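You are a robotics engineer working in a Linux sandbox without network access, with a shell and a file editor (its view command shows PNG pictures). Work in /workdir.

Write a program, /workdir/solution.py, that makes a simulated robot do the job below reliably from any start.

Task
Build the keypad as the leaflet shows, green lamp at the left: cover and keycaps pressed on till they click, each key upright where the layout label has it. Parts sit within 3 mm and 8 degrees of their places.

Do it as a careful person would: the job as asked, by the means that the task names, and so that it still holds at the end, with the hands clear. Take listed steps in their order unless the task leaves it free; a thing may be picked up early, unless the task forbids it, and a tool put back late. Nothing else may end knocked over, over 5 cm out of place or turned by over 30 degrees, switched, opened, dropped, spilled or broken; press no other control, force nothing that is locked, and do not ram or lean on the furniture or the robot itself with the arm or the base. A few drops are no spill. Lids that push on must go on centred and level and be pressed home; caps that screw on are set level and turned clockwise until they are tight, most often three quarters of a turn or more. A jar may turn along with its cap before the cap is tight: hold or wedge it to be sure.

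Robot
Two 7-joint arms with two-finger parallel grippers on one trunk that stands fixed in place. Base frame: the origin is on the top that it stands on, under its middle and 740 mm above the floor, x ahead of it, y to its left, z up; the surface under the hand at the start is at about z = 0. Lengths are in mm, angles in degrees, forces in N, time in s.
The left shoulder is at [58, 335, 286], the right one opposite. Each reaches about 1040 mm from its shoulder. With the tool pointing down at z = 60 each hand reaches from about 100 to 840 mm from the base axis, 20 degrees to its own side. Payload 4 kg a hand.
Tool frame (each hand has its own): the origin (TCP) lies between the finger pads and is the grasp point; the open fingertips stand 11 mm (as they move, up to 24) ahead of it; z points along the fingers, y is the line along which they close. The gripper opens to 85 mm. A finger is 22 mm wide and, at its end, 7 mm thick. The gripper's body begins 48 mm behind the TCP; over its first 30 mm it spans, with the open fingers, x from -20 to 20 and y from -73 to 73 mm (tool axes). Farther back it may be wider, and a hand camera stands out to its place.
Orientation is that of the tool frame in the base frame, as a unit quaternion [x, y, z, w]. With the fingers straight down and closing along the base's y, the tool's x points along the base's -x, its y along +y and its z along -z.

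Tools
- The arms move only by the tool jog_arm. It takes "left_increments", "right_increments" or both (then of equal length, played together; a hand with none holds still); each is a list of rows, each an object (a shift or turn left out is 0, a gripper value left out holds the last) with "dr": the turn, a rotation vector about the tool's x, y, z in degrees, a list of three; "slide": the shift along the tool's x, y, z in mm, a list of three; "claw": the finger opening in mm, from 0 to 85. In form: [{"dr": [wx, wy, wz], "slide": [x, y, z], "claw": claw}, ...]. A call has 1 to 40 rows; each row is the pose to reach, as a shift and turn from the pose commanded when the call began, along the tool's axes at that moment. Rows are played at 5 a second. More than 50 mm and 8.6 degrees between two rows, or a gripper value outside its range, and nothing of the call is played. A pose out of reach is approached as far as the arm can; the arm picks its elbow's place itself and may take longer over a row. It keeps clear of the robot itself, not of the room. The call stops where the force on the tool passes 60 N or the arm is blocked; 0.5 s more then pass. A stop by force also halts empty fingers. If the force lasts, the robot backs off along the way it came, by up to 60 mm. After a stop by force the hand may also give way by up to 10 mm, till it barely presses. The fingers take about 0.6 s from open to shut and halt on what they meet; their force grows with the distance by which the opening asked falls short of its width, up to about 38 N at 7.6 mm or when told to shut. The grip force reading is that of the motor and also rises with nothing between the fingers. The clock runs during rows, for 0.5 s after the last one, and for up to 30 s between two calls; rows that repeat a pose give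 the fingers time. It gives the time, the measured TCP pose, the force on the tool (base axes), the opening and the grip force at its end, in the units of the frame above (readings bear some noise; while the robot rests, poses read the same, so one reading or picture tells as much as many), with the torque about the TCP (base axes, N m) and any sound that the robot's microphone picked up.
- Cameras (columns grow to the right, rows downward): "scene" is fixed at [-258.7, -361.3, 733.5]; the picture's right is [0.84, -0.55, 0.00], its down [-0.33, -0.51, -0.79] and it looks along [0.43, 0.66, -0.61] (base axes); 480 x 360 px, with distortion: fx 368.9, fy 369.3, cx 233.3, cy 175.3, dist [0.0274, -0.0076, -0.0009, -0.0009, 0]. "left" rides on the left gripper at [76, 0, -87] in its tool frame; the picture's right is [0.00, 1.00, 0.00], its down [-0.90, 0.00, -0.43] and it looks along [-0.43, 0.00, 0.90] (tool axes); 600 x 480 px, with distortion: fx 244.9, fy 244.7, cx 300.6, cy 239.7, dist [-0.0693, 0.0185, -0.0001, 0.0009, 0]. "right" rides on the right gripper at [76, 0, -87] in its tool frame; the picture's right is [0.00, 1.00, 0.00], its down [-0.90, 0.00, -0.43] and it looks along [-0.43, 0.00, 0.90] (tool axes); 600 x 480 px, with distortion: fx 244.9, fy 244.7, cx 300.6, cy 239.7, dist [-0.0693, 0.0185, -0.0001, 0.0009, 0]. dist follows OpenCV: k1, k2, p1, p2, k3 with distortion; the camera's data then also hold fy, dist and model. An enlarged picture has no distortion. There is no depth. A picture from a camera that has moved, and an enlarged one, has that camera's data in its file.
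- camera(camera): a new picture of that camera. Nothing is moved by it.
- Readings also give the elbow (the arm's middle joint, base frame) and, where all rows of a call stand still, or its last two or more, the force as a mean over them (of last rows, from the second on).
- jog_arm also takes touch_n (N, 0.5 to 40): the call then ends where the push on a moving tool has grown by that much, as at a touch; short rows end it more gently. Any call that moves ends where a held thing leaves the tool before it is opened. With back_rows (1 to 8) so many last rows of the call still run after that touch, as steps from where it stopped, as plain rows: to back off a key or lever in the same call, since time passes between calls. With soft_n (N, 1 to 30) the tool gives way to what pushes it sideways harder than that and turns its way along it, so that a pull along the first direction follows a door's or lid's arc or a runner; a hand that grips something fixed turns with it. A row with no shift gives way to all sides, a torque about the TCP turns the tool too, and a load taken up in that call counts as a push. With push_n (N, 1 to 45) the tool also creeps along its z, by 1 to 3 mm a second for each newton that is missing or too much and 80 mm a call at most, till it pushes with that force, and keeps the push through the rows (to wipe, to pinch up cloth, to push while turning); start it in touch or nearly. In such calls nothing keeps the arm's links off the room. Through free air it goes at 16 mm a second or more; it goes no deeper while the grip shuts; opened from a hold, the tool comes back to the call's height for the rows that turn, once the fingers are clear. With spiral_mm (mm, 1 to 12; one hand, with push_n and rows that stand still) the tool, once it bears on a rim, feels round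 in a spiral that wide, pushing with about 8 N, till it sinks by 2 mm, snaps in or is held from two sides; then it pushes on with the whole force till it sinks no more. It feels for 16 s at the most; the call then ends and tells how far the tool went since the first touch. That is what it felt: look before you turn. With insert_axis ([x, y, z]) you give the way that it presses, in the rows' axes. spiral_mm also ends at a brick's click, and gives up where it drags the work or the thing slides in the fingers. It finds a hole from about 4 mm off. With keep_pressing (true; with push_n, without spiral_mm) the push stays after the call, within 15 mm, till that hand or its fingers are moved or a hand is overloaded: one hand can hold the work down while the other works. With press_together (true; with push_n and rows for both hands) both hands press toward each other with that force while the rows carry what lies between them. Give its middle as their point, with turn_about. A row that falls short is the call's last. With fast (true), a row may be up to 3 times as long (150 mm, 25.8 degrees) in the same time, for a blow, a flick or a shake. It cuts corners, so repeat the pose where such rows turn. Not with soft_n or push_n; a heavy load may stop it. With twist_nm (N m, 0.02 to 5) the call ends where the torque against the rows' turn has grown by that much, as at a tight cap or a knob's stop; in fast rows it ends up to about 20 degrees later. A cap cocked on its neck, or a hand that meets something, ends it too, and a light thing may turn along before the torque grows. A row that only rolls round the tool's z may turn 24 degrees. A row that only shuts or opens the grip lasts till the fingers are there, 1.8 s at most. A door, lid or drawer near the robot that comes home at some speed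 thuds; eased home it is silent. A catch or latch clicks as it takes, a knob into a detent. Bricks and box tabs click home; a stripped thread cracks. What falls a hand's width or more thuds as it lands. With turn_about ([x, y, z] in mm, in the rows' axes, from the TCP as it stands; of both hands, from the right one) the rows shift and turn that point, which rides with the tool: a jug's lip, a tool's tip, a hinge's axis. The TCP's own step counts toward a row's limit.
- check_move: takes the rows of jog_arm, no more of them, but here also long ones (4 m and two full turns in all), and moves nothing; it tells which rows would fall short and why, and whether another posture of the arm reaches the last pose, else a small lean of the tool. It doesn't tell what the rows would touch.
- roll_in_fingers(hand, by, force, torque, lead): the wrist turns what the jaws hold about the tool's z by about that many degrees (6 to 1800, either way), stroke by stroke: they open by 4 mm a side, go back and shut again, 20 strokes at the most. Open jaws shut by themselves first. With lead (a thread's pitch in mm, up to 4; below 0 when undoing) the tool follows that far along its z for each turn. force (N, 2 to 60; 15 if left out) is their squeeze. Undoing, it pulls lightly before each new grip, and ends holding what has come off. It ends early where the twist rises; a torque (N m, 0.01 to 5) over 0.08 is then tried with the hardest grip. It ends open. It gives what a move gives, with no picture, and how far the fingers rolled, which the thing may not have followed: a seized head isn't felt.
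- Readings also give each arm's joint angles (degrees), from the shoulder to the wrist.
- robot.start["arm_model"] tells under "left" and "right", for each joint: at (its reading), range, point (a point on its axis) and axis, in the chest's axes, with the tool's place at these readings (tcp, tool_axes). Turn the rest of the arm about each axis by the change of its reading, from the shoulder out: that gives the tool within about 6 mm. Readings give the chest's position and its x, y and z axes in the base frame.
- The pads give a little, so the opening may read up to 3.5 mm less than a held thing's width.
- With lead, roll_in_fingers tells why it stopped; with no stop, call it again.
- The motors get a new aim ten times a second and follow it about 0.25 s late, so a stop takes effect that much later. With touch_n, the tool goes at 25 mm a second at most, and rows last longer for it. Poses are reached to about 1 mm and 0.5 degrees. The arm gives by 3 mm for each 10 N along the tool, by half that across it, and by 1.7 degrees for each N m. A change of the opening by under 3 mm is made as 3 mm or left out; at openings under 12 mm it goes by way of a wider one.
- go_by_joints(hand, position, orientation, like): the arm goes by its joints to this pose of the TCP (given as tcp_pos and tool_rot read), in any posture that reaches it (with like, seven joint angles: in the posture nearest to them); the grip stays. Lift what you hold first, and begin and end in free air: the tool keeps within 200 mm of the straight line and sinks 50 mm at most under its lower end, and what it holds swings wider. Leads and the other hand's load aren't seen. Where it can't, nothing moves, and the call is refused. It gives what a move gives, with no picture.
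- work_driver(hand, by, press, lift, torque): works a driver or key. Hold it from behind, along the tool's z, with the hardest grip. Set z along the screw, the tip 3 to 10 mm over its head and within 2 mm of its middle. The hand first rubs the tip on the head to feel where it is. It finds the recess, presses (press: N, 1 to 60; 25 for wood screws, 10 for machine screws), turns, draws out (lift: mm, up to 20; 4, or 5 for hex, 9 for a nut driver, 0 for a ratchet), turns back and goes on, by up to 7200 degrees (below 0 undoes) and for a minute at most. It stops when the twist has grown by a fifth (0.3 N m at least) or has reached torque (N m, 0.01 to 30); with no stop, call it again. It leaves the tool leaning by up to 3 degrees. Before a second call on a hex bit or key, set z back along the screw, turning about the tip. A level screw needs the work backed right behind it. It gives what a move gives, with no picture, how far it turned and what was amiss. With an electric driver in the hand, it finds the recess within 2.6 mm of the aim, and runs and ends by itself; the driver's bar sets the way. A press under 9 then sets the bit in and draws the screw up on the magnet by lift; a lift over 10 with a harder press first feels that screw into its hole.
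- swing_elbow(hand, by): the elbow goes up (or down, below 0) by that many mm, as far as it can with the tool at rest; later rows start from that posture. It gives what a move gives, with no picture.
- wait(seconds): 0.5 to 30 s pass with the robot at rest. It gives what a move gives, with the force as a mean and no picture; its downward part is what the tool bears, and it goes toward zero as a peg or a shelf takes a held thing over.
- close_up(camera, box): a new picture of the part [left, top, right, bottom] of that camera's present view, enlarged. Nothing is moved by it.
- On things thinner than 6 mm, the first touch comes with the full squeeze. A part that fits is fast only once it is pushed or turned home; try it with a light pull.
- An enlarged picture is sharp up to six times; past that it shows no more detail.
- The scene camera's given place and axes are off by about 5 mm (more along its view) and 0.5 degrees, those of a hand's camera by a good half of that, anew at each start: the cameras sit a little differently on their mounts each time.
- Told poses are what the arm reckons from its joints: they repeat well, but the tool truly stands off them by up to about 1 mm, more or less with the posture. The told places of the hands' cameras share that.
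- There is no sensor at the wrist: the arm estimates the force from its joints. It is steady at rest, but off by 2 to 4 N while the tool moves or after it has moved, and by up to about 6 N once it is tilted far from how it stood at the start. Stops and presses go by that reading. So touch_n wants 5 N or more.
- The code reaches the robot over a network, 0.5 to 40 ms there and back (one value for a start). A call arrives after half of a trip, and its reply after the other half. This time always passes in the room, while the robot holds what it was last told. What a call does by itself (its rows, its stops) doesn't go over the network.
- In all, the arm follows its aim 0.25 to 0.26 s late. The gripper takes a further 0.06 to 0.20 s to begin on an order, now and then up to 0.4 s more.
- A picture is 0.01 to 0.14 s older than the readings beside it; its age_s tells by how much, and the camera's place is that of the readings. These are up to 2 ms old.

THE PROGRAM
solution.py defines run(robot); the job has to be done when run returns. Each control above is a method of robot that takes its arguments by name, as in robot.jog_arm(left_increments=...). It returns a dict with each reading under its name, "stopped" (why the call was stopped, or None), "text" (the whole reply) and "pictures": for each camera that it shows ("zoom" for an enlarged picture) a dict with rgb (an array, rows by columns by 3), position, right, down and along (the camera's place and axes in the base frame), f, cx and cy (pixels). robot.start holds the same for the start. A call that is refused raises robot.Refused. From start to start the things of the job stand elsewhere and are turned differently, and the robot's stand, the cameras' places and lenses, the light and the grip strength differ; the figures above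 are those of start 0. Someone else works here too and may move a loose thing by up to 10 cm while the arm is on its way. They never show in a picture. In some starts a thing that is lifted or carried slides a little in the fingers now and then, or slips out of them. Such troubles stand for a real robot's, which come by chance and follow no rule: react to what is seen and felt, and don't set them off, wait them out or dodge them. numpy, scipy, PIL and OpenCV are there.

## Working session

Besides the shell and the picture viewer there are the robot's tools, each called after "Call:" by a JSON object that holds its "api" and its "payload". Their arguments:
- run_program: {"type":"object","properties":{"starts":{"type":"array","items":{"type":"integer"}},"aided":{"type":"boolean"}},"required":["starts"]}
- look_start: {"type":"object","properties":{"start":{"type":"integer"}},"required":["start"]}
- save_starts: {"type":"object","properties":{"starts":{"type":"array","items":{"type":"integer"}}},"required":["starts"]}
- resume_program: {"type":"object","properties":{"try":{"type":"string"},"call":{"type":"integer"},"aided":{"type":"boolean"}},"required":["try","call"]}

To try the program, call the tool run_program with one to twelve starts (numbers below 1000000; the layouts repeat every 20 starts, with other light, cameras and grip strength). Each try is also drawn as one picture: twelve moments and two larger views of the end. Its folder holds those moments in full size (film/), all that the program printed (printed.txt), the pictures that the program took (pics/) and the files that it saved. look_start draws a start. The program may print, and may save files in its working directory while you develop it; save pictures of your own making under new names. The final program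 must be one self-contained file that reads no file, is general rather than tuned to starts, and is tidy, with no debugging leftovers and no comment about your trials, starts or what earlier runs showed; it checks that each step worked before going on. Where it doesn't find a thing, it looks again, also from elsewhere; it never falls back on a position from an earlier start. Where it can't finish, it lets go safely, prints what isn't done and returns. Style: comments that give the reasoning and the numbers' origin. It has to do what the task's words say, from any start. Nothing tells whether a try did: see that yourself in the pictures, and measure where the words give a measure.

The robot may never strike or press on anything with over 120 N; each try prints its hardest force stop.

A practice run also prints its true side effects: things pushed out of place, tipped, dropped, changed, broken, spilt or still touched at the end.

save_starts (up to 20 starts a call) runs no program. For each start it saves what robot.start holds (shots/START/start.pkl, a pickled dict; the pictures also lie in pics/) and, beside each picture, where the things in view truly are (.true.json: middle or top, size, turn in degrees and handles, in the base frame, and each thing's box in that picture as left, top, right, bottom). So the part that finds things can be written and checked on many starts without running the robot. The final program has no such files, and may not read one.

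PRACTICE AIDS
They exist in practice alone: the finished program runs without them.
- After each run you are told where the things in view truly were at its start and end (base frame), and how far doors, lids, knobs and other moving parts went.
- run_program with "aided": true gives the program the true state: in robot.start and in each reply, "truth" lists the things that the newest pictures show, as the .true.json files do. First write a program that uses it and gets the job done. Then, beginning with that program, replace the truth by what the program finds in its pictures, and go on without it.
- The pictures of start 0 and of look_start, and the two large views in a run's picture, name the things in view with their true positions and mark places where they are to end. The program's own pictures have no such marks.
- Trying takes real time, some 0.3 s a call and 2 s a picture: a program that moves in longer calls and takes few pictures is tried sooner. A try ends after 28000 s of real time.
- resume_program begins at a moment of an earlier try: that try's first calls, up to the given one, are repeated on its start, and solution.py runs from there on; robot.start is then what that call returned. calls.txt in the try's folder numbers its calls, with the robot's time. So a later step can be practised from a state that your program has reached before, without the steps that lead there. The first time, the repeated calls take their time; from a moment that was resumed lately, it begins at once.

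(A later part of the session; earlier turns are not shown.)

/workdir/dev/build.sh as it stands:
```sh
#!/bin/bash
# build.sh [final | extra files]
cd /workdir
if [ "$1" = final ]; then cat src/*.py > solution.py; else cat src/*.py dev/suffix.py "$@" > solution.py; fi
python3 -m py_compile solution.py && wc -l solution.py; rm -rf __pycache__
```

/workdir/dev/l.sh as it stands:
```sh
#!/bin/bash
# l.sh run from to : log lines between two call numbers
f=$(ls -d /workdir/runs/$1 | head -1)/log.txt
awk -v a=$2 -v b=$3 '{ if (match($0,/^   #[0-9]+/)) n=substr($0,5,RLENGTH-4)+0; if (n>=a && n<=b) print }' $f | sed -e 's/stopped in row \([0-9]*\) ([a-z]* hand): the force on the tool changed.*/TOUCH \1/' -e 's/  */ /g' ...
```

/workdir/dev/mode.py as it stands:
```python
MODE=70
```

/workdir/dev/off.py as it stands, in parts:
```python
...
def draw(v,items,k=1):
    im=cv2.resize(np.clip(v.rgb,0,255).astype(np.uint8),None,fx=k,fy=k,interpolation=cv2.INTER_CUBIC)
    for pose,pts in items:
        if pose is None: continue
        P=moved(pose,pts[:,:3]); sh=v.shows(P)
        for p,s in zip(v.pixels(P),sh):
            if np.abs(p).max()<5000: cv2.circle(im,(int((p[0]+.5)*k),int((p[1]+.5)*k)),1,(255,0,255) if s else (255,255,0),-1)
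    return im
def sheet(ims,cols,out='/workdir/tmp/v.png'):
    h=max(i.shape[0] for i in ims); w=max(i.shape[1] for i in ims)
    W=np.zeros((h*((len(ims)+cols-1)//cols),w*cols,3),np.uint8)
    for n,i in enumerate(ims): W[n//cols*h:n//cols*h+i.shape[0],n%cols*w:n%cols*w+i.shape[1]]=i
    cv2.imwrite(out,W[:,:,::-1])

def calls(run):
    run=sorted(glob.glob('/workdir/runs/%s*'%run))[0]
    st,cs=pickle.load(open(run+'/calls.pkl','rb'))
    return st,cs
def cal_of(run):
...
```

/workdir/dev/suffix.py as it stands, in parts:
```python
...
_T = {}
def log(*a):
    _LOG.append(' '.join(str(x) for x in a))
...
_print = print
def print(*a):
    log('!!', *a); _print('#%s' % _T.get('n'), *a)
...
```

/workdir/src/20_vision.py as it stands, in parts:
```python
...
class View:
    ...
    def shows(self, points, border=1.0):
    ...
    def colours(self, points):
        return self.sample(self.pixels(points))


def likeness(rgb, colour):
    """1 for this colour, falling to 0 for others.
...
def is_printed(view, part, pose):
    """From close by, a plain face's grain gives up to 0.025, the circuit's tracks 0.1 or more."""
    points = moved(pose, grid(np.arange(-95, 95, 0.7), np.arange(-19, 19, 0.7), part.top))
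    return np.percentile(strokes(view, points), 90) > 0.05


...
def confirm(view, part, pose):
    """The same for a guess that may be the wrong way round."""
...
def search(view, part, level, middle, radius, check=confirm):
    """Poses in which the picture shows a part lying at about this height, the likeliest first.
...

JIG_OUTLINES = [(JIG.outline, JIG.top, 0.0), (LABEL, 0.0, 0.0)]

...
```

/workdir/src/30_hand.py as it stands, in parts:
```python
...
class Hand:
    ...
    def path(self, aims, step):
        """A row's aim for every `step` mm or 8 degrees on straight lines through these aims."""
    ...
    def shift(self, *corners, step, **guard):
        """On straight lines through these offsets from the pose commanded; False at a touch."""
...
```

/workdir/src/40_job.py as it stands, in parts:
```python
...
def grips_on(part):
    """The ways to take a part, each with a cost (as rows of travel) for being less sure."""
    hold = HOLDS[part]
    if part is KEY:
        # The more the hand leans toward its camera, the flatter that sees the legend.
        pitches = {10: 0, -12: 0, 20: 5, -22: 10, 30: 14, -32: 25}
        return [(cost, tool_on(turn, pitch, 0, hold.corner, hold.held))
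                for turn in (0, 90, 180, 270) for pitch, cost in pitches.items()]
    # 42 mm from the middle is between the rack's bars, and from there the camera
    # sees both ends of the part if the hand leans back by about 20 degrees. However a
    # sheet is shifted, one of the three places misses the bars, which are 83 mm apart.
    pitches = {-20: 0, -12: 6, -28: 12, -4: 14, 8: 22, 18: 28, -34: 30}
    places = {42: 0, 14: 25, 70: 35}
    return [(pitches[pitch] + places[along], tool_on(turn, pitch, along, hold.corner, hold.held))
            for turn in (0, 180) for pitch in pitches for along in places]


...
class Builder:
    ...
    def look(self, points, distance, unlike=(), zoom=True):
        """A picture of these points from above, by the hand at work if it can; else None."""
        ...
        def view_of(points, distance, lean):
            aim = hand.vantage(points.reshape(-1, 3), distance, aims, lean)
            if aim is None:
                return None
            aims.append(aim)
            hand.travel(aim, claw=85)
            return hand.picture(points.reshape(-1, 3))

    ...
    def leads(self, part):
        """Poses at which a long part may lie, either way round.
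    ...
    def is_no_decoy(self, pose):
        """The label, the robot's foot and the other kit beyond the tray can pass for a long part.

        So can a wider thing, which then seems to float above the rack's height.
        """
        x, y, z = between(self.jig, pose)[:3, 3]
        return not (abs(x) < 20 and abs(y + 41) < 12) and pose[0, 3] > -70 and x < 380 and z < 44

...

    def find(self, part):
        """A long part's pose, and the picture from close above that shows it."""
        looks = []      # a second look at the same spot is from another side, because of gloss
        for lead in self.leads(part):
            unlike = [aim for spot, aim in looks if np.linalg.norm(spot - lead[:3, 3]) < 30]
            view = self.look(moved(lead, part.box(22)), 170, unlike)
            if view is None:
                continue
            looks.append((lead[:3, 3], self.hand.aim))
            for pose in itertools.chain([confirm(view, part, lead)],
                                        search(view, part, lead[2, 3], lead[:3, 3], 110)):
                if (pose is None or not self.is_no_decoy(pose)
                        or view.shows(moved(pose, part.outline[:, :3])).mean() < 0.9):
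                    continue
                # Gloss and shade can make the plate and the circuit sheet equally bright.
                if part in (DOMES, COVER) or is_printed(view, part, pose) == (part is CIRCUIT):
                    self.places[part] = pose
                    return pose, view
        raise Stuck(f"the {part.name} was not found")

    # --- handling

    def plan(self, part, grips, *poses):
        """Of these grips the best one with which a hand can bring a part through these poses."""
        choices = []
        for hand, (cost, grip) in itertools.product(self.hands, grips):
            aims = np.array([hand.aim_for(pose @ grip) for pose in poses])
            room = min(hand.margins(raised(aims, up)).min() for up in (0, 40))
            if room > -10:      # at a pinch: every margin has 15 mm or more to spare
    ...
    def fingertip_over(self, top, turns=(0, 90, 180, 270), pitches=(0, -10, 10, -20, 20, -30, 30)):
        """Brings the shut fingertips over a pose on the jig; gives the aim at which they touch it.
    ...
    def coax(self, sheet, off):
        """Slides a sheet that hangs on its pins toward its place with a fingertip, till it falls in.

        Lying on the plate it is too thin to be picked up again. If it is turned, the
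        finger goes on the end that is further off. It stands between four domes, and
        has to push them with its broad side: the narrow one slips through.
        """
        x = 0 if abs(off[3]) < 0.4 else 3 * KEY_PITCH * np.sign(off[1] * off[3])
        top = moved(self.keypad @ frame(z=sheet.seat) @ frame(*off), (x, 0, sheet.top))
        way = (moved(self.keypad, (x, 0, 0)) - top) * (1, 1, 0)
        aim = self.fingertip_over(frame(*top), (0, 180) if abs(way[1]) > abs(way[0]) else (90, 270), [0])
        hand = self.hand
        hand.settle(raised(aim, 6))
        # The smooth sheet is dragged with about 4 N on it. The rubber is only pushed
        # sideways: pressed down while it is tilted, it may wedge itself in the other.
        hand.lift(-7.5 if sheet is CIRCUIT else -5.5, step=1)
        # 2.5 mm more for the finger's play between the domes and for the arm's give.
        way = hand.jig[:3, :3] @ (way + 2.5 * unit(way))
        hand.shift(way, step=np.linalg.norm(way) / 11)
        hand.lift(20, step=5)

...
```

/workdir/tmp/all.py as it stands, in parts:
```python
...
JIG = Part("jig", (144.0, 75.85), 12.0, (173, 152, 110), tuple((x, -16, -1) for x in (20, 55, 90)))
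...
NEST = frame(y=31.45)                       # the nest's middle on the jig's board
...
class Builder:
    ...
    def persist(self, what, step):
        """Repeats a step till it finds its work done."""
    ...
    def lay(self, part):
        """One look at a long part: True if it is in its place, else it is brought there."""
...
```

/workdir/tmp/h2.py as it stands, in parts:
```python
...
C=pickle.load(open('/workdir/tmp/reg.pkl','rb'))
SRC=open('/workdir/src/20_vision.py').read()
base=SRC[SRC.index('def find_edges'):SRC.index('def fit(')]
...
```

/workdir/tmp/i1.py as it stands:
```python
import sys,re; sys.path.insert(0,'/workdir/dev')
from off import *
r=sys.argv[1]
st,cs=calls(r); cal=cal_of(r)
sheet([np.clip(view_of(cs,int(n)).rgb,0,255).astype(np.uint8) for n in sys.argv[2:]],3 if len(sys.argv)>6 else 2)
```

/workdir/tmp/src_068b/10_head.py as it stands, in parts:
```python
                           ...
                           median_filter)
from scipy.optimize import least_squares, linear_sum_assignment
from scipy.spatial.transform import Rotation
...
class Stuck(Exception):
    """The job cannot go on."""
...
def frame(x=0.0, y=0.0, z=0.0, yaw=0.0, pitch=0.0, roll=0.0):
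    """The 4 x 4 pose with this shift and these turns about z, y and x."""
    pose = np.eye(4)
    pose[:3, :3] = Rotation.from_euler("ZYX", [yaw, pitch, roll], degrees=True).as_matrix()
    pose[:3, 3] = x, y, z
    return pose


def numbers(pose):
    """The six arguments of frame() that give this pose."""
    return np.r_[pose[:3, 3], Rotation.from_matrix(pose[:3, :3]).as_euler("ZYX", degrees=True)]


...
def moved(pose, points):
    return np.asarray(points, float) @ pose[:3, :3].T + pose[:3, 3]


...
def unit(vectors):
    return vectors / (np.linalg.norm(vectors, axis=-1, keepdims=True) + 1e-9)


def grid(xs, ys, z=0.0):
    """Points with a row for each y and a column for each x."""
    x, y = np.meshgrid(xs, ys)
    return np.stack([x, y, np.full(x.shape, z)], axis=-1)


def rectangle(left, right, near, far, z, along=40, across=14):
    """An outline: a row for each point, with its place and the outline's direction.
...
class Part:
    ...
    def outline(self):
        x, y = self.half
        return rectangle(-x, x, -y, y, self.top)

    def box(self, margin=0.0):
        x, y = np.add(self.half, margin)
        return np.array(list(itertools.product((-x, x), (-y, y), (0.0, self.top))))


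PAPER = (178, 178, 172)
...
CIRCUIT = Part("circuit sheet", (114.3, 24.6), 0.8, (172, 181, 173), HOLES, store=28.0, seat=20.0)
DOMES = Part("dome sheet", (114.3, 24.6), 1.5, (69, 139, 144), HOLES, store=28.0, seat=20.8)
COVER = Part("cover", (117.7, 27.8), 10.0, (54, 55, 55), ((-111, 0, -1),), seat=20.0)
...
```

View /workdir/tmp/v.png

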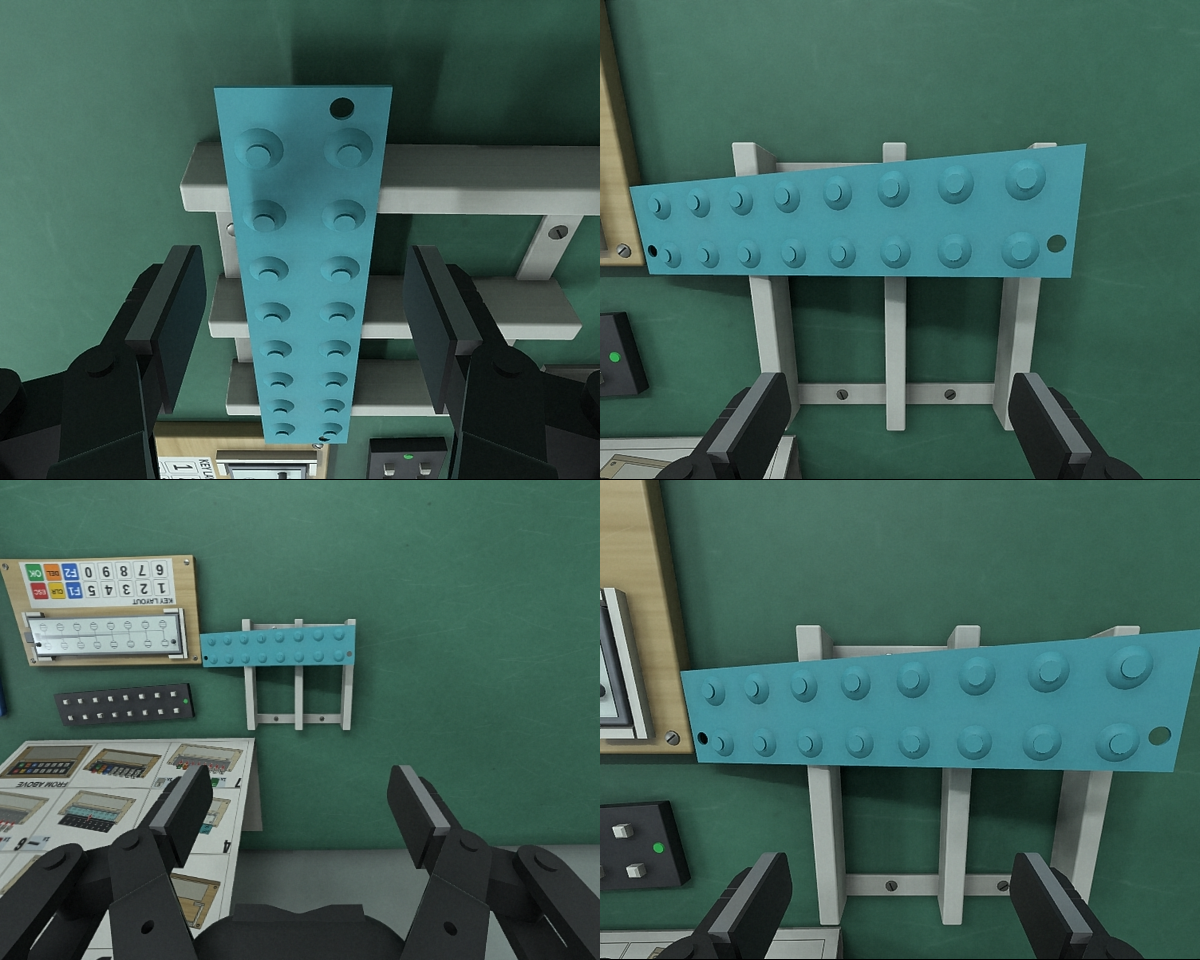

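```bash
cd /workdir && dev/l.sh '070*' 64 98 250 | cut -c1-250 | grep -v "swing_elbow"; python3 tmp/i1.py 070 76 88 156 168
```

```text
 #64 t=179.4 l 10 [ 324.9 268.6 62.3 -269.86 -20.03] F [0.6, 2.1, 0.2] w 25.5 4.7 j [40, 30, 11, 131, 22, 32, 40] 
 #65 close_up [0, 0, 600, 480]
 measure dome sheet 8 [324.91 287.84 39.84 -89.75 0.02 -0.22] ('vs guess', array([-0.44, 0.17, -0.08, 0.12, -0.01, 0.08])) [([325.0, 288.0, 43.0], -90.0, 0, [40.0, 46.0])]
 sight_jig [ 0.06 -0.08 -0.25 -0.01]
 #66 t=180.4 l 2 [ 325.6 268.2 51.8 -270.36 -19.62] F [-1.0, 1.9, 0.1] w 25.5 5.3 j [41, 32, 12, 132, 23, 29, 39] 
 #67 close_up [0, 0, 600, 480]
 measure dome sheet 8 [326.16 287.51 29.16 -90.23 -0.33 0.37] ('vs guess', array([-0.24, 0.2 , -0.04, 0.02, 0.06, 0.1 ])) [([326.0, 288.0, 32.0], -90.0, 0, [28.0, 36.0])]
 sight_jig [-0.14 0.18 -0.18 -0.01]
 #68 t=181.3 l 2 [ 325.1 267.1 50.4 -269.85 -20.28] F [0.2, 1.7, -1.0] w 25.5 5.0 j [42, 32, 13, 131, 22, 29, 39] 
 #69 t=182.2 l 2 [ 325.6 268.1 50.2 -270.37 -19.87] F [0.6, 1.4, 0.0] w 25.5 4.3 j [42, 32, 13, 132, 22, 29, 40] 
 #70 t=183.2 l 2 [ 325.3 268.4 51.4 -269.88 -19.95] F [-1.3, 0.6, -0.8] w 25.5 4.6 j [41, 32, 13, 131, 21, 29, 40] 
 #71 t=184.1 l 2 [ 324.7 267.7 50.7 -269.85 -20.03] F [-0.7, 1.1, 0.0] w 25.5 4.9 j [43, 32, 14, 132, 22, 28, 39] 
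 #72 t=185.3 l 2 [ 324.7 267.7 50.6 -269.85 -20.03] F [-0.6, 1.0, 0.2] w 62.0 0.1 j [43, 32, 14, 132, 22, 28, 39] 
 #73 t=186.8 l 5 [ 324.3 267.8 65.8 -269.85 -20.03] F [-0.8, 2.2, -1.1] w 62.5 0.0 j [42, 30, 13, 131, 22, 32, 40] 
 #74 t=189.0 l 8 [ 303. 278. 96.9 -225.03 -11.64] F [-0.3, -0.3, -1.8] w 85.2 0.1 j [30, 22, 15, 131, 0, 38, 29] 
 #75 t=191.1 l 8 [ 281.7 287.3 104.6 -180.34 -2.86] F [-0.4, 0.6, -0.7] w 85.2 0.0 j [29, 14, 23, 140, -12, 30, 4] 
 #76 close_up [74, 0, 527, 363]
 measure dome sheet 8 [325.51 287.44 26.5 -89.63 -0.01 12.33] ('vs guess', array([-0.07, 0.02, 6.12, 0.32, -0.01, 12.33])) [([325.0, 287.0, 29.0], -90.0, 13, [21.0, 37.0])]
 measure dome sheet 8 [325.52 287.45 26.53 -89.63 -0.02 12.41] ('vs guess', array([-0.02, 0.01, 0.03, 0. , -0.01, 0.08])) [([325.0, 287.0, 29.0], -90.0, 13, [21.0, 37.0])]
 sight_jig [-0.09 0.02 0.22 -0. ]
 #77 t=193.2 l 8 [ 303.2 286.8 97.2 -224.66 -1.51] F [-0.9, 0.5, -0.2] w 0.0 25.4 j [22, 16, 13, 138, -7, 27, 42] 
 #78 t=195.3 l 8 [ 324.9 288.5 64. -270. -0.41] F [0.1, -0.5, -0.3] w 0.0 24.4 j [9, 24, -1, 138, 2, 19, 79] 
 #79 t=196.2 l 2 [ 325.1 286.5 58.4 -270. 0.32] F [0.2, 1.7, 0.2] w 0.0 24.9 j [8, 25, -2, 138, 1, 17, 80] 
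 #80 t=197.2 l 2 [ 325.8 287.3 58.2 -270. 0. ] F [1.3, 1.4, 0.0] w 0.0 26.0 j [8, 25, -1, 138, 2, 18, 80] 
 #81 t=198.1 l 2 [ 324.6 288. 57. -270. 0. ] F [0.6, 1.6, 0.6] w 0.0 25.1 j [8, 25, -1, 138, 2, 17, 80] 
 #82 t=198.9 l 2 [ 325.5 287.4 58.2 -270. -0.08] F [-0.2, 2.2, 0.1] w 0.0 25.2 j [8, 25, -1, 138, 2, 16, 79] 
 #83 t=200.8 l 7 [ 325.3 287.4 52.7 -270. -0.24] F [0.0, 2.7, -0.6] w 0.0 25.2 j [8, 26, -1, 139, 2, 15, 79] 
 #84 t=203.9 l 13 [ 328. 285.9 52.5 -270. -0.24] F [-1.0, 2.6, -0.8] w 0.0 24.9 j [9, 26, -1, 138, 2, 16, 79] 
 #85 t=205.7 l 6 [ 328.3 285.8 72.5 -270. -0.08] F [-0.9, 1.4, -0.7] w 0.0 25.5 j [8, 22, -1, 137, 2, 20, 79] 
 #86 t=207.8 l 8 [ 304.1 286.7 101. -224.82 -1.68] F [-1.1, 2.1, -0.5] w 85.2 0.1 j [22, 16, 13, 138, -5, 28, 40] 
 #87 t=209.9 l 8 [ 282. 287.5 110.2 -180.11 -2.98] F [0.8, 1.3, -1.4] w 85.2 0.0 j [30, 13, 24, 140, -11, 32, 3] 
 #88 close_up [61, 0, 541, 383]
 measure dome sheet 8 [326.73 287.09 25.45 -89.74 -0.1 10.74] ('vs guess', array([ 0.37, 0.94, -1.32, -0.09, -0.1 , -1.67])) [([326.0, 287.0, 28.0], -90.0, 11, [21.0, 36.0])]
 measure dome sheet 8 [326.72 287.1 25.44 -89.74 -0.11 10.73] ('vs guess', array([-0.01, -0. , -0.01, 0. , -0.01, -0.01])) [([326.0, 287.0, 28.0], -90.0, 11, [21.0, 36.0])]
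 sight_jig [-0.01 -0.13 -0.06 -0. ]
 #89 t=212.1 l 8 [ 304. 287.5 100. -134.82 -1.45] F [-0.7, 2.1, 0.1] w 0.0 22.9 j [36, 17, 35, 139, -22, 30, -29] 
 #90 t=214.2 l 8 [326.8 287.1 63.4 -90.16 0. ] F [-1.4, -0.2, 0.8] w 0.0 22.5 j [37, 27, 38, 139, -41, 25, -55] 
 #92 t=216.1 l 2 [326.4 287.2 57.1 -89.84 0.08] F [-0.6, 1.1, -0.5] w 0.0 23.1 j [31, 27, 29, 138, -36, 22, -61] 
 #93 t=218.1 l 7 [326.6 286.7 51.7 -89.84 0.08] F [-0.8, 1.2, 0.8] w 0.0 23.5 j [30, 28, 28, 139, -38, 21, -60] 
 #94 t=221.2 l 13 [323.4 287. 51.9 -89.84 0.08] F [-0.9, 1.4, 0.5] w 0.0 22.4 j [30, 27, 28, 139, -38, 20, -59] 
 #95 t=222.8 l 6 [323.1 287. 71.4 -89.84 0.08] F [-1.0, 2.0, 0.5] w 0.0 23.2 j [35, 24, 33, 138, -32, 25, -64] 
 #96 t=225.0 l 8 [ 302.4 287.3 100. -134.82 -1.47] F [-0.3, 1.1, -1.3] w 85.2 0.2 j [29, 16, 26, 139, -17, 28, -34] 
 #97 t=227.1 l 8 [ 281.9 286.9 108.9 -180.24 -3.21] F [-1.5, 1.3, -0.6] w 85.2 0.1 j [23, 13, 16, 139, -7, 32, -2] 
 #98 close_up [62, 0, 543, 384]
 measure dome sheet 8 [326.92 286.82 25.62 -89.77 -0. 10.81] ('vs guess', array([ 0.28, 0.22, 0.14, -0.05, 0.09, 0.08])) [([326.0, 287.0, 28.0], -90.0, 11, [21.0, 36.0])]
 measure dome sheet 8 [326.92 286.8 25.62 -89.77 0.02 10.81] ('vs guess', array([ 0.03, 0. , 0. , -0.01, 0.02, 0. ])) [([326.0, 287.0, 28.0], -90.0, 11, [21.0, 36.0])]
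 sight_jig [0.08 0.01 0.1 0. ]
```

View /workdir/tmp/v.png

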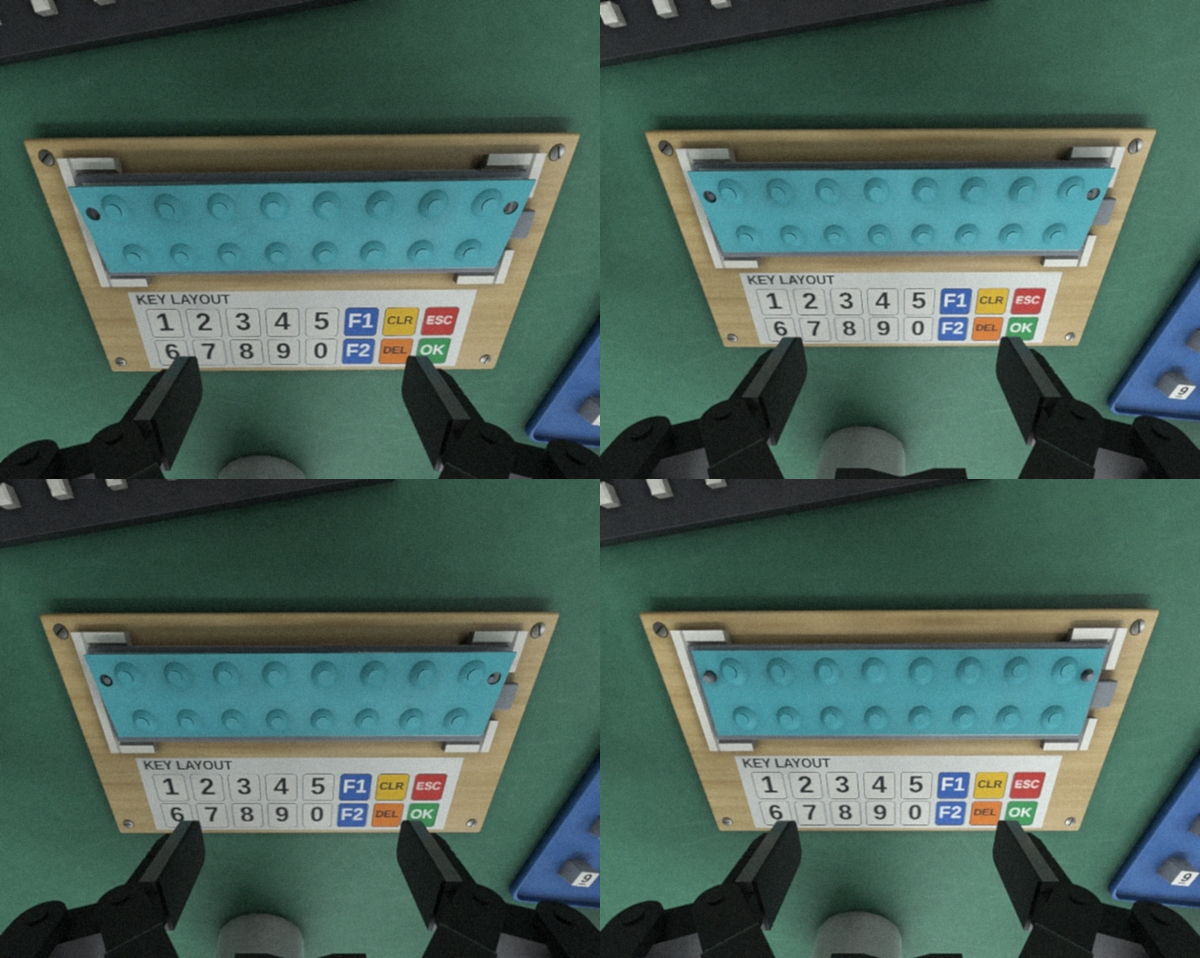

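```bash
cd /workdir && python3 - <<'E'
import glob,re
for d in sorted(glob.glob('runs/053*')+glob.glob('runs/068*')):
    t=open(d+'/log.txt').read().split('\n== ')
    print(d[5:],[ (s[11:15], len(re.findall(r'\n  sight_jig',s))-4) for s in t if s.startswith(('laying the circ','laying the dome'))],end=' | ')
E
python3 - <<'E'
import os; os.chdir('/workdir')
def sub(f,a,b):
    s=open(f).read(); assert s.count(a)==1,(f,a,s.count(a)); open(f,'w').write(s.replace(a,b))
V,H,J='src/20_vision.py','src/30_hand.py','src/40_job.py'
sub('src/10_head.py','from scipy.optimize import least_squares,','from scipy.optimize import differential_evolution, least_squares,')
sub(V,'''JIG_OUTLINES =''','''def leaning(view, part, guess):
    """The pose near a guess at which a part that leans on something best covers the patch of its colour."""
    x, y = part.half
    rings = np.array([rectangle(-x - gap, x + gap, -y - gap, y + gap, part.top)[:, :3]
                      for gap in (-10, -2, 2, 6)])

    def misfit(shift):
        like = likeness(view.colours(moved(guess @ frame(*shift), rings)), part.colour)
        return like.mean(axis=1) @ (-1, -1, 1, 0.5)

    # With one end on the table and its middle over the rack's edge, a sheet slopes by 15 degrees.
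    limits = np.array([60, 30, 30, 15, 22, 15])
    best = differential_evolution(misfit, np.c_[-limits, limits], maxiter=80, seed=0, polish=False)
    return guess @ frame(*best.x)


JIG_OUTLINES =''')
s=open(J).read()
a=s.index('    def find(self, part):'); b=s.index('    # --- handling')
s=s[:a]+'''    def recognise(self, view, part, lead):
        """A long part's pose in a picture from close above a lead, or None."""
        def candidates():
            yield confirm(view, part, lead)
            yield from search(view, part, lead[2, 3], lead[:3, 3], 110)
            if part in self.places:     # it has been handled, and may have fallen
                yield confirm(view, part, leaning(view, part, lead))

        for pose in candidates():
            # Gloss and shade can make the plate and the circuit sheet equally bright.
            if (pose is not None and self.is_no_decoy(pose)
                    and (part in (DOMES, COVER) or is_printed(view, part, pose) == (part is CIRCUIT))):
                return pose
        return None

    def find(self, part):
        """A long part's pose, and the picture from close above that shows it."""
        looks = []      # a second look at the same spot is from another side, because of gloss
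        for pose in self.leads(part):
            for _ in range(2):      # a part that the picture cuts off gets a look of its own
                unlike = [aim for spot, aim in looks if np.linalg.norm(spot - pose[:3, 3]) < 30]
                view = self.look(moved(pose, part.box(22)), 170, unlike)
                looks.append((pose[:3, 3], self.hand.aim))
                pose = view and self.recognise(view, part, pose)
                if pose is None:
                    break
                if view.shows(moved(pose, part.outline[:, :3])).mean() > 0.9:
                    self.places[part] = pose
                    return pose, view
        raise Stuck(f"the {part.name} was not found")

'''+s[b:]
open(J,'w').write(s)
sub(J,'''    # sees both ends of the part if the hand leans back by about 20 degrees. However a
    # sheet is shifted, one of the three places misses the bars, which are 83 mm apart.
''','''    # sees both ends of the part if the hand leans back by about 20 degrees. The place
    # nearer the middle is for a part that has come to lie against something.
''')
sub(J,'{42: 0, 14: 25, 70: 35}','{42: 0, 14: 35}')
sub(J,'''        top = moved(self.keypad @ frame(z=sheet.seat) @ frame(*off), (x, 0, sheet.top))
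        way = (moved(self.keypad, (x, 0, 0)) - top) * (1, 1, 0)
        aim = self.fingertip_over(frame(*top), (0, 180) if abs(way[1]) > abs(way[0]) else (90, 270), [0])
''','''        lying = self.keypad @ frame(z=sheet.seat) @ frame(*off)
        # The pins are on the far side, so the near edge is down, and stays put as the sheet falls.
        edge = (x, -sheet.half[1], 0)
        way = (moved(self.keypad, edge) - moved(lying, edge)) * (1, 1, 0)
        aim = self.fingertip_over(frame(*moved(lying, (x, 0, sheet.top))),
                                  (0, 180) if abs(way[1]) > abs(way[0]) else (90, 270), [0])
''')
sub(J,'''        # 2.5 mm more for the finger's play between the domes and for the arm's give.
        way = hand.jig[:3, :3] @ (way + 2.5 * unit(way))
        hand.shift(way, step=np.linalg.norm(way) / 11)
''','''        # 2.5 mm more for the finger's play between the domes and for the arm's give. Downhill
        # it meets only the domes' narrow tops, which takes 2 mm more at a slope of 1 in 5.
        slope = max(unit(way) @ lying[:3, 2], 0)
        way += (2.5 + 10 * slope) * unit(way)
        way[2] = -slope * np.linalg.norm(way)
        hand.shift(hand.jig[:3, :3] @ way, step=np.linalg.norm(way) / 11)
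''')
E
cat > tmp/m3.py <<'E'
import sys,re; sys.path.insert(0,'/workdir/dev')
from off import *
st,cs=calls('071'); err,jig=cal_of('071')[0]
ims=[]
for n,lead in ((89,frame(300.8,834.4,28,-89)),(93,frame(296.4,799.9,19.3,92.8)),(98,frame(296.4,799.9,19.3,92.8)),(100,frame(296.4,799.9,0,92.8))):
    v=view_of(cs,n,err)
    blank=None
    w=view_of(cs,71,err); gain=np.array(PAPER)/np.median(w.colours(moved(jig,grid(np.linspace(-20,100,25),[-14,-17],12))).reshape(-1,3),axis=0)
    v=view_of(cs,n,err,gain)
    t=time.time(); g=leaning(v,DOMES,lead); p=confirm(v,DOMES,g)
    print(n,numbers(g),None if p is None else numbers(p),round(time.time()-t,1))
    ims.append(draw(v,[(g if p is None else p,DOMES.outline)]))
sheet(ims,2)
E
python3 tmp/m3.py; grep calibrate runs/070*/log.txt runs/071*/log.txt
```

```text
053_start20 [('circ', 0), ('dome', 0)] | 053_start21 [('circ', 0), ('dome', 0)] | 053_start24 [('circ', 2), ('dome', 1)] | 053_start26 [('circ', 0), ('dome', 0)] | 053_start30 [('circ', 1), ('dome', 0)] | 053_start32 [('circ', 0), ('dome', 0)] | 053_start33 [('circ', 0), ('dome', 0)] | 053_start35 [('circ', 0), ('dome', 0)] | 053_start37 [('circ', 0), ('dome', 4)] | 053_start38 [('circ', 0), ('dome', 0)] | 053_start39 [('circ', 0), ('dome', 0)] | 053_start43 [('circ', 0), ('dome', 1)] | 068_start40 [('circ', 0), ('dome', 1)] | 068_start41 [('circ', 0), ('dome', 0)] | 068_start42 [('circ', 0), ('dome', 1)] | 068_start44 [('circ', 0), ('dome', 1)] | 068_start46 [('circ', 0), ('dome', 0)] | 068_start48 [('circ', 0), ('dome', 0)] | 068_start54 [('circ', 0), ('dome', 0)] | 068_start56 [('circ', 0), ('dome', 0)] | 068_start57 [('circ', 0), ('dome', 0)] | 068_start65 [('circ', 0), ('dome', 0)] | 068_start67 [('circ', 2), ('dome', 0)] | 068_start69 [('circ', 3), ('dome', 0)] | 89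 [298.33 793.42  40.25 -88.57  15.56  -0.52] [298.15 793.69  40.12 -88.45  15.12   0.76] 0.6
93 [297.81 794.49  38.57  91.62 -14.96   1.64] [298.33 793.98  39.74 -88.44  15.08   0.65] 0.5
98 [298.37 792.77  39.9   91.4  -16.66   0.3 ] [298.08 794.44  39.83 -88.52  15.21   0.33] 0.5
100 [294.54 782.47  29.68  90.58 -17.02   2.78] None 1.0
runs/070_start44/log.txt:  calibrate [ 0.04  3.02 -5.44  0.02 -0.19 -0.13] [325.39 287.29   0.   -89.93   0.     0.  ]
runs/071_start48/log.txt:  calibrate [ 0.53 -1.7   4.85 -0.05 -0.15  0.11] [275.5  537.51   0.   -90.05   0.     0.  ]
```

```bash
cd /workdir && cat > dev/p6.py <<'E'
def probe(robot):
    b = Builder(robot); hand = b.hand
    hand.mount_error = frame(*ME)
    b.jig = hand.jig = frame(*JP) @ np.linalg.inv(NEST)
    for h in b.hands: h.leaflet = JP[0] + 155
    view = b.look(moved(b.jig, JIG.box(12)), 230)
    blank = moved(b.jig, grid(np.linspace(-20, 100, 25), [-14, -17], JIG.top))
    hand.gain = PAPER / np.median(view.colours(blank)[view.shows(blank)], axis=0)
    _offset = b.offset
    def offset(part):
        pose, off = _offset(part); _print('#%d' % _T['n'], part.name[:4], off.round(1).tolist()); return pose, off
    b.offset = offset
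    b.places[DOMES] = frame(*LAST)
    b.persist('dome', lambda: b.lay(DOMES))
E
echo "ME=(0.04,3.02,-5.44,0.02,-0.19,-0.13); JP=(325.39,287.29,0,-89.93); LAST=(325.4,287.3,20.8,-90)" > dev/mode.py; dev/build.sh dev/p6.py dev/mode.py
```

```text
1728 solution.py
```

Call:
{"api": "resume_program", "payload": {"try": "070_start44", "call": 133, "aided": true}}

```text
start 44: the program ran to its end; ended at 249 s after 40 calls; force stops 0; side effects: none; picture: runs/072_start44/film.png
truly, at the start (base frame, mm): keypad back plate middle [138.0, 585.0, 7.0], turned 153.0 degrees; keypad circuit sheet middle [442.0, 585.0, 28.0], turned -93.0 degrees; rubber dome sheet middle [350.0, 584.0, 31.0], turned -89.0 degrees; keypad cover middle [439.0, 361.0, 8.0], turned -83.0 degrees; keycap middle [200.0, -113.0, 12.0], turned -98.0 degrees; keycap middle [153.0, -108.0, 12.0], turned -93.0 degrees; keycap middle [250.0, -119.0, 12.0], turned -95.0 degrees; keycap middle [165.0, -5.0, 12.0], turned -101.0 degrees; keycap middle [298.0, -127.0, 12.0], turned -95.0 degrees; keycap middle [262.0, -21.0, 12.0], turned -92.0 degrees; keycap middle [255.0, -71.0, 12.0], turned -95.0 degrees; keycap middle [158.0, -54.0, 12.0], turned -98.0 degrees; keycap middle [220.0, 37.0, 12.0], turned -93.0 degrees; keycap middle [318.0, 24.0, 12.0], turned -95.0 degrees; keycap middle [209.0, -63.0, 12.0], turned -101.0 degrees; keycap middle [172.0, 43.0, 12.0], turned -97.0 degrees
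truly, at the end (base frame, mm): keypad back plate middle [325.0, 282.0, 19.0], turned -90.0 degrees; keypad circuit sheet middle [325.0, 287.0, 20.0], turned -90.0 degrees; rubber dome sheet middle [325.0, 287.0, 24.0], turned -90.0 degrees; keypad cover middle [439.0, 361.0, 8.0], turned -83.0 degrees; keycap middle [200.0, -113.0, 12.0], turned -98.0 degrees; keycap middle [153.0, -108.0, 12.0], turned -93.0 degrees; keycap middle [250.0, -119.0, 12.0], turned -95.0 degrees; keycap middle [165.0, -5.0, 12.0], turned -101.0 degrees; keycap middle [298.0, -127.0, 12.0], turned -95.0 degrees; keycap middle [262.0, -21.0, 12.0], turned -92.0 degrees; keycap middle [255.0, -71.0, 12.0], turned -95.0 degrees; keycap middle [158.0, -54.0, 12.0], turned -98.0 degrees; keycap middle [220.0, 37.0, 12.0], turned -93.0 degrees; keycap middle [318.0, 24.0, 12.0], turned -95.0 degrees; keycap middle [209.0, -63.0, 12.0], turned -101.0 degrees; keycap middle [172.0, 43.0, 12.0], turned -97.0 degrees
#6 dome [-0.2, 0.1, 5.4, 0.3, -0.1, 12.3]
#15 dome [-0.1, -0.5, 4.6, 0.4, -0.1, 9.9]
#28 dome [-0.1, 0.3, 3.9, 0.1, -0.1, 8.6]
#40 dome [0.7, 0.3, 0.1, 0.1, 0.5, 0.7]
calls 40 real s 50
```

```bash
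cd /workdir && echo "ME=(0.53,-1.7,4.85,-0.05,-0.15,0.11); JP=(275.5,537.51,0,-90.05); LAST=(300.8,834.4,28,-89)" > dev/mode.py; dev/build.sh dev/p6.py dev/mode.py
```

```text
1728 solution.py
```

Call:
{"api": "resume_program", "payload": {"try": "071_start48", "call": 143, "aided": true}}

```text
start 48: the program ran to its end; ended at 435 s after 139 calls; force stops 1, the hardest at 60 N; side effects: none; picture: runs/073_start48/film.png
truly, at the start (base frame, mm): keypad back plate middle [11.0, 683.0, 7.0], turned 68.0 degrees; keypad circuit sheet middle [382.0, 830.0, 28.0], turned -91.0 degrees; rubber dome sheet middle [300.0, 834.0, 31.0], turned -89.0 degrees; keypad cover middle [386.0, 538.0, 8.0], turned -86.0 degrees; keycap middle [238.0, 144.0, 12.0], turned -99.0 degrees; keycap middle [191.0, 150.0, 12.0], turned -93.0 degrees; keycap middle [289.0, 138.0, 12.0], turned -96.0 degrees; keycap middle [204.0, 253.0, 12.0], turned -101.0 degrees; keycap middle [336.0, 130.0, 12.0], turned -96.0 degrees; keycap middle [302.0, 236.0, 12.0], turned -93.0 degrees; keycap middle [294.0, 186.0, 12.0], turned -95.0 degrees; keycap middle [197.0, 203.0, 12.0], turned -99.0 degrees; keycap middle [260.0, 295.0, 12.0], turned -94.0 degrees; keycap middle [358.0, 280.0, 12.0], turned -95.0 degrees; keycap middle [248.0, 194.0, 12.0], turned -102.0 degrees; keycap middle [212.0, 301.0, 12.0], turned -98.0 degrees
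truly, at the end (base frame, mm): keypad back plate middle [275.0, 532.0, 19.0], turned -90.0 degrees; keypad circuit sheet middle [284.0, 576.0, 25.0], turned -91.0 degrees; rubber dome sheet middle [219.0, 510.0, 16.0], turned -91.0 degrees; keypad cover middle [386.0, 538.0, 8.0], turned -86.0 degrees; keycap middle [238.0, 144.0, 12.0], turned -99.0 degrees; keycap middle [191.0, 150.0, 12.0], turned -93.0 degrees; keycap middle [289.0, 138.0, 12.0], turned -96.0 degrees; keycap middle [204.0, 253.0, 12.0], turned -101.0 degrees; keycap middle [336.0, 130.0, 12.0], turned -96.0 degrees; keycap middle [302.0, 236.0, 12.0], turned -93.0 degrees; keycap middle [294.0, 186.0, 12.0], turned -95.0 degrees; keycap middle [197.0, 203.0, 12.0], turned -99.0 degrees; keycap middle [260.0, 295.0, 12.0], turned -94.0 degrees; keycap middle [358.0, 280.0, 12.0], turned -95.0 degrees; keycap middle [248.0, 194.0, 12.0], turned -102.0 degrees; keycap middle [212.0, 301.0, 12.0], turned -98.0 degrees
#13 dome [-256.6, 19.8, 19.0, 2.5, 14.9, 0.9]
#20 dome: the dome sheet is not in the fingers; trying again
#26 dome [-257.1, 19.5, 7.5, 2.7, -0.1, 0.2]
#37 dome: the dome sheet is not in the fingers; trying again
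#48 dome [-1.6, 6.5, 6.3, -5.8, 1.1, 10.3]
#54 dome: the dome sheet is not in the fingers; trying again
#58 dome [-3.1, -7.7, 3.7, -8.4, 2.0, 0.1]
#65 dome: the dome sheet is not in the fingers; trying again
#70 dome [-4.2, -7.8, 3.6, -8.3, 1.7, 0.0]
#78 dome: the dome sheet is not in the fingers; trying again
#84 dome [-4.1, -8.1, 3.6, -8.3, 1.8, 0.0]
#94 dome: the dome sheet is not in the fingers; trying again
#98 dome [27.9, -50.2, -0.2, 176.5, -0.7, -10.6]
#104 dome: the dome sheet is not in the fingers; trying again
#111 dome [27.0, -55.6, -3.6, 179.2, 0.1, -3.4]
#118 dome: stopped in row 4 (left hand): the held thing left the tool; the commanded pose is now the measured one; trying again
#122 dome [27.1, -56.0, -3.6, 179.4, 0.0, -2.7]
#127 dome: stopped in row 4 (left hand): the held thing left the tool; the commanded pose is now the measured one; trying again
#131 dome [27.0, -56.5, -3.5, 179.5, 0.1, -3.3]
#138 dome: the fingers met something over the dome sheet; trying again
#139 Traceback (most recent call last):
  File "solution.py", line 1706, in run
    (globals().get('probe') or _run)(rec)
    ~~~~~~~~~~~~~~~~~~~~~~~~~~~~~~~~^^^^^
  File "solution.py", line 1727, in probe
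    b.persist('dome', lambda: b.lay(DOMES))
    ~~~~~~~~~^^^^^^^^^^^^^^^^^^^^^^^^^^^^^^
  File "solution.py", line 1697, in _ps
    log('==', what); _persist(self, what, step)
                     ~~~~~~~~^^^^^^^^^^^^^^^^^^
  File "solution.py", line 1286, in persist
    raise Stuck(f"{what} did not work in {TRIES} tries")
<run_path>.Stuck: dome did not work in 10 tries

calls 139 real s 197
```

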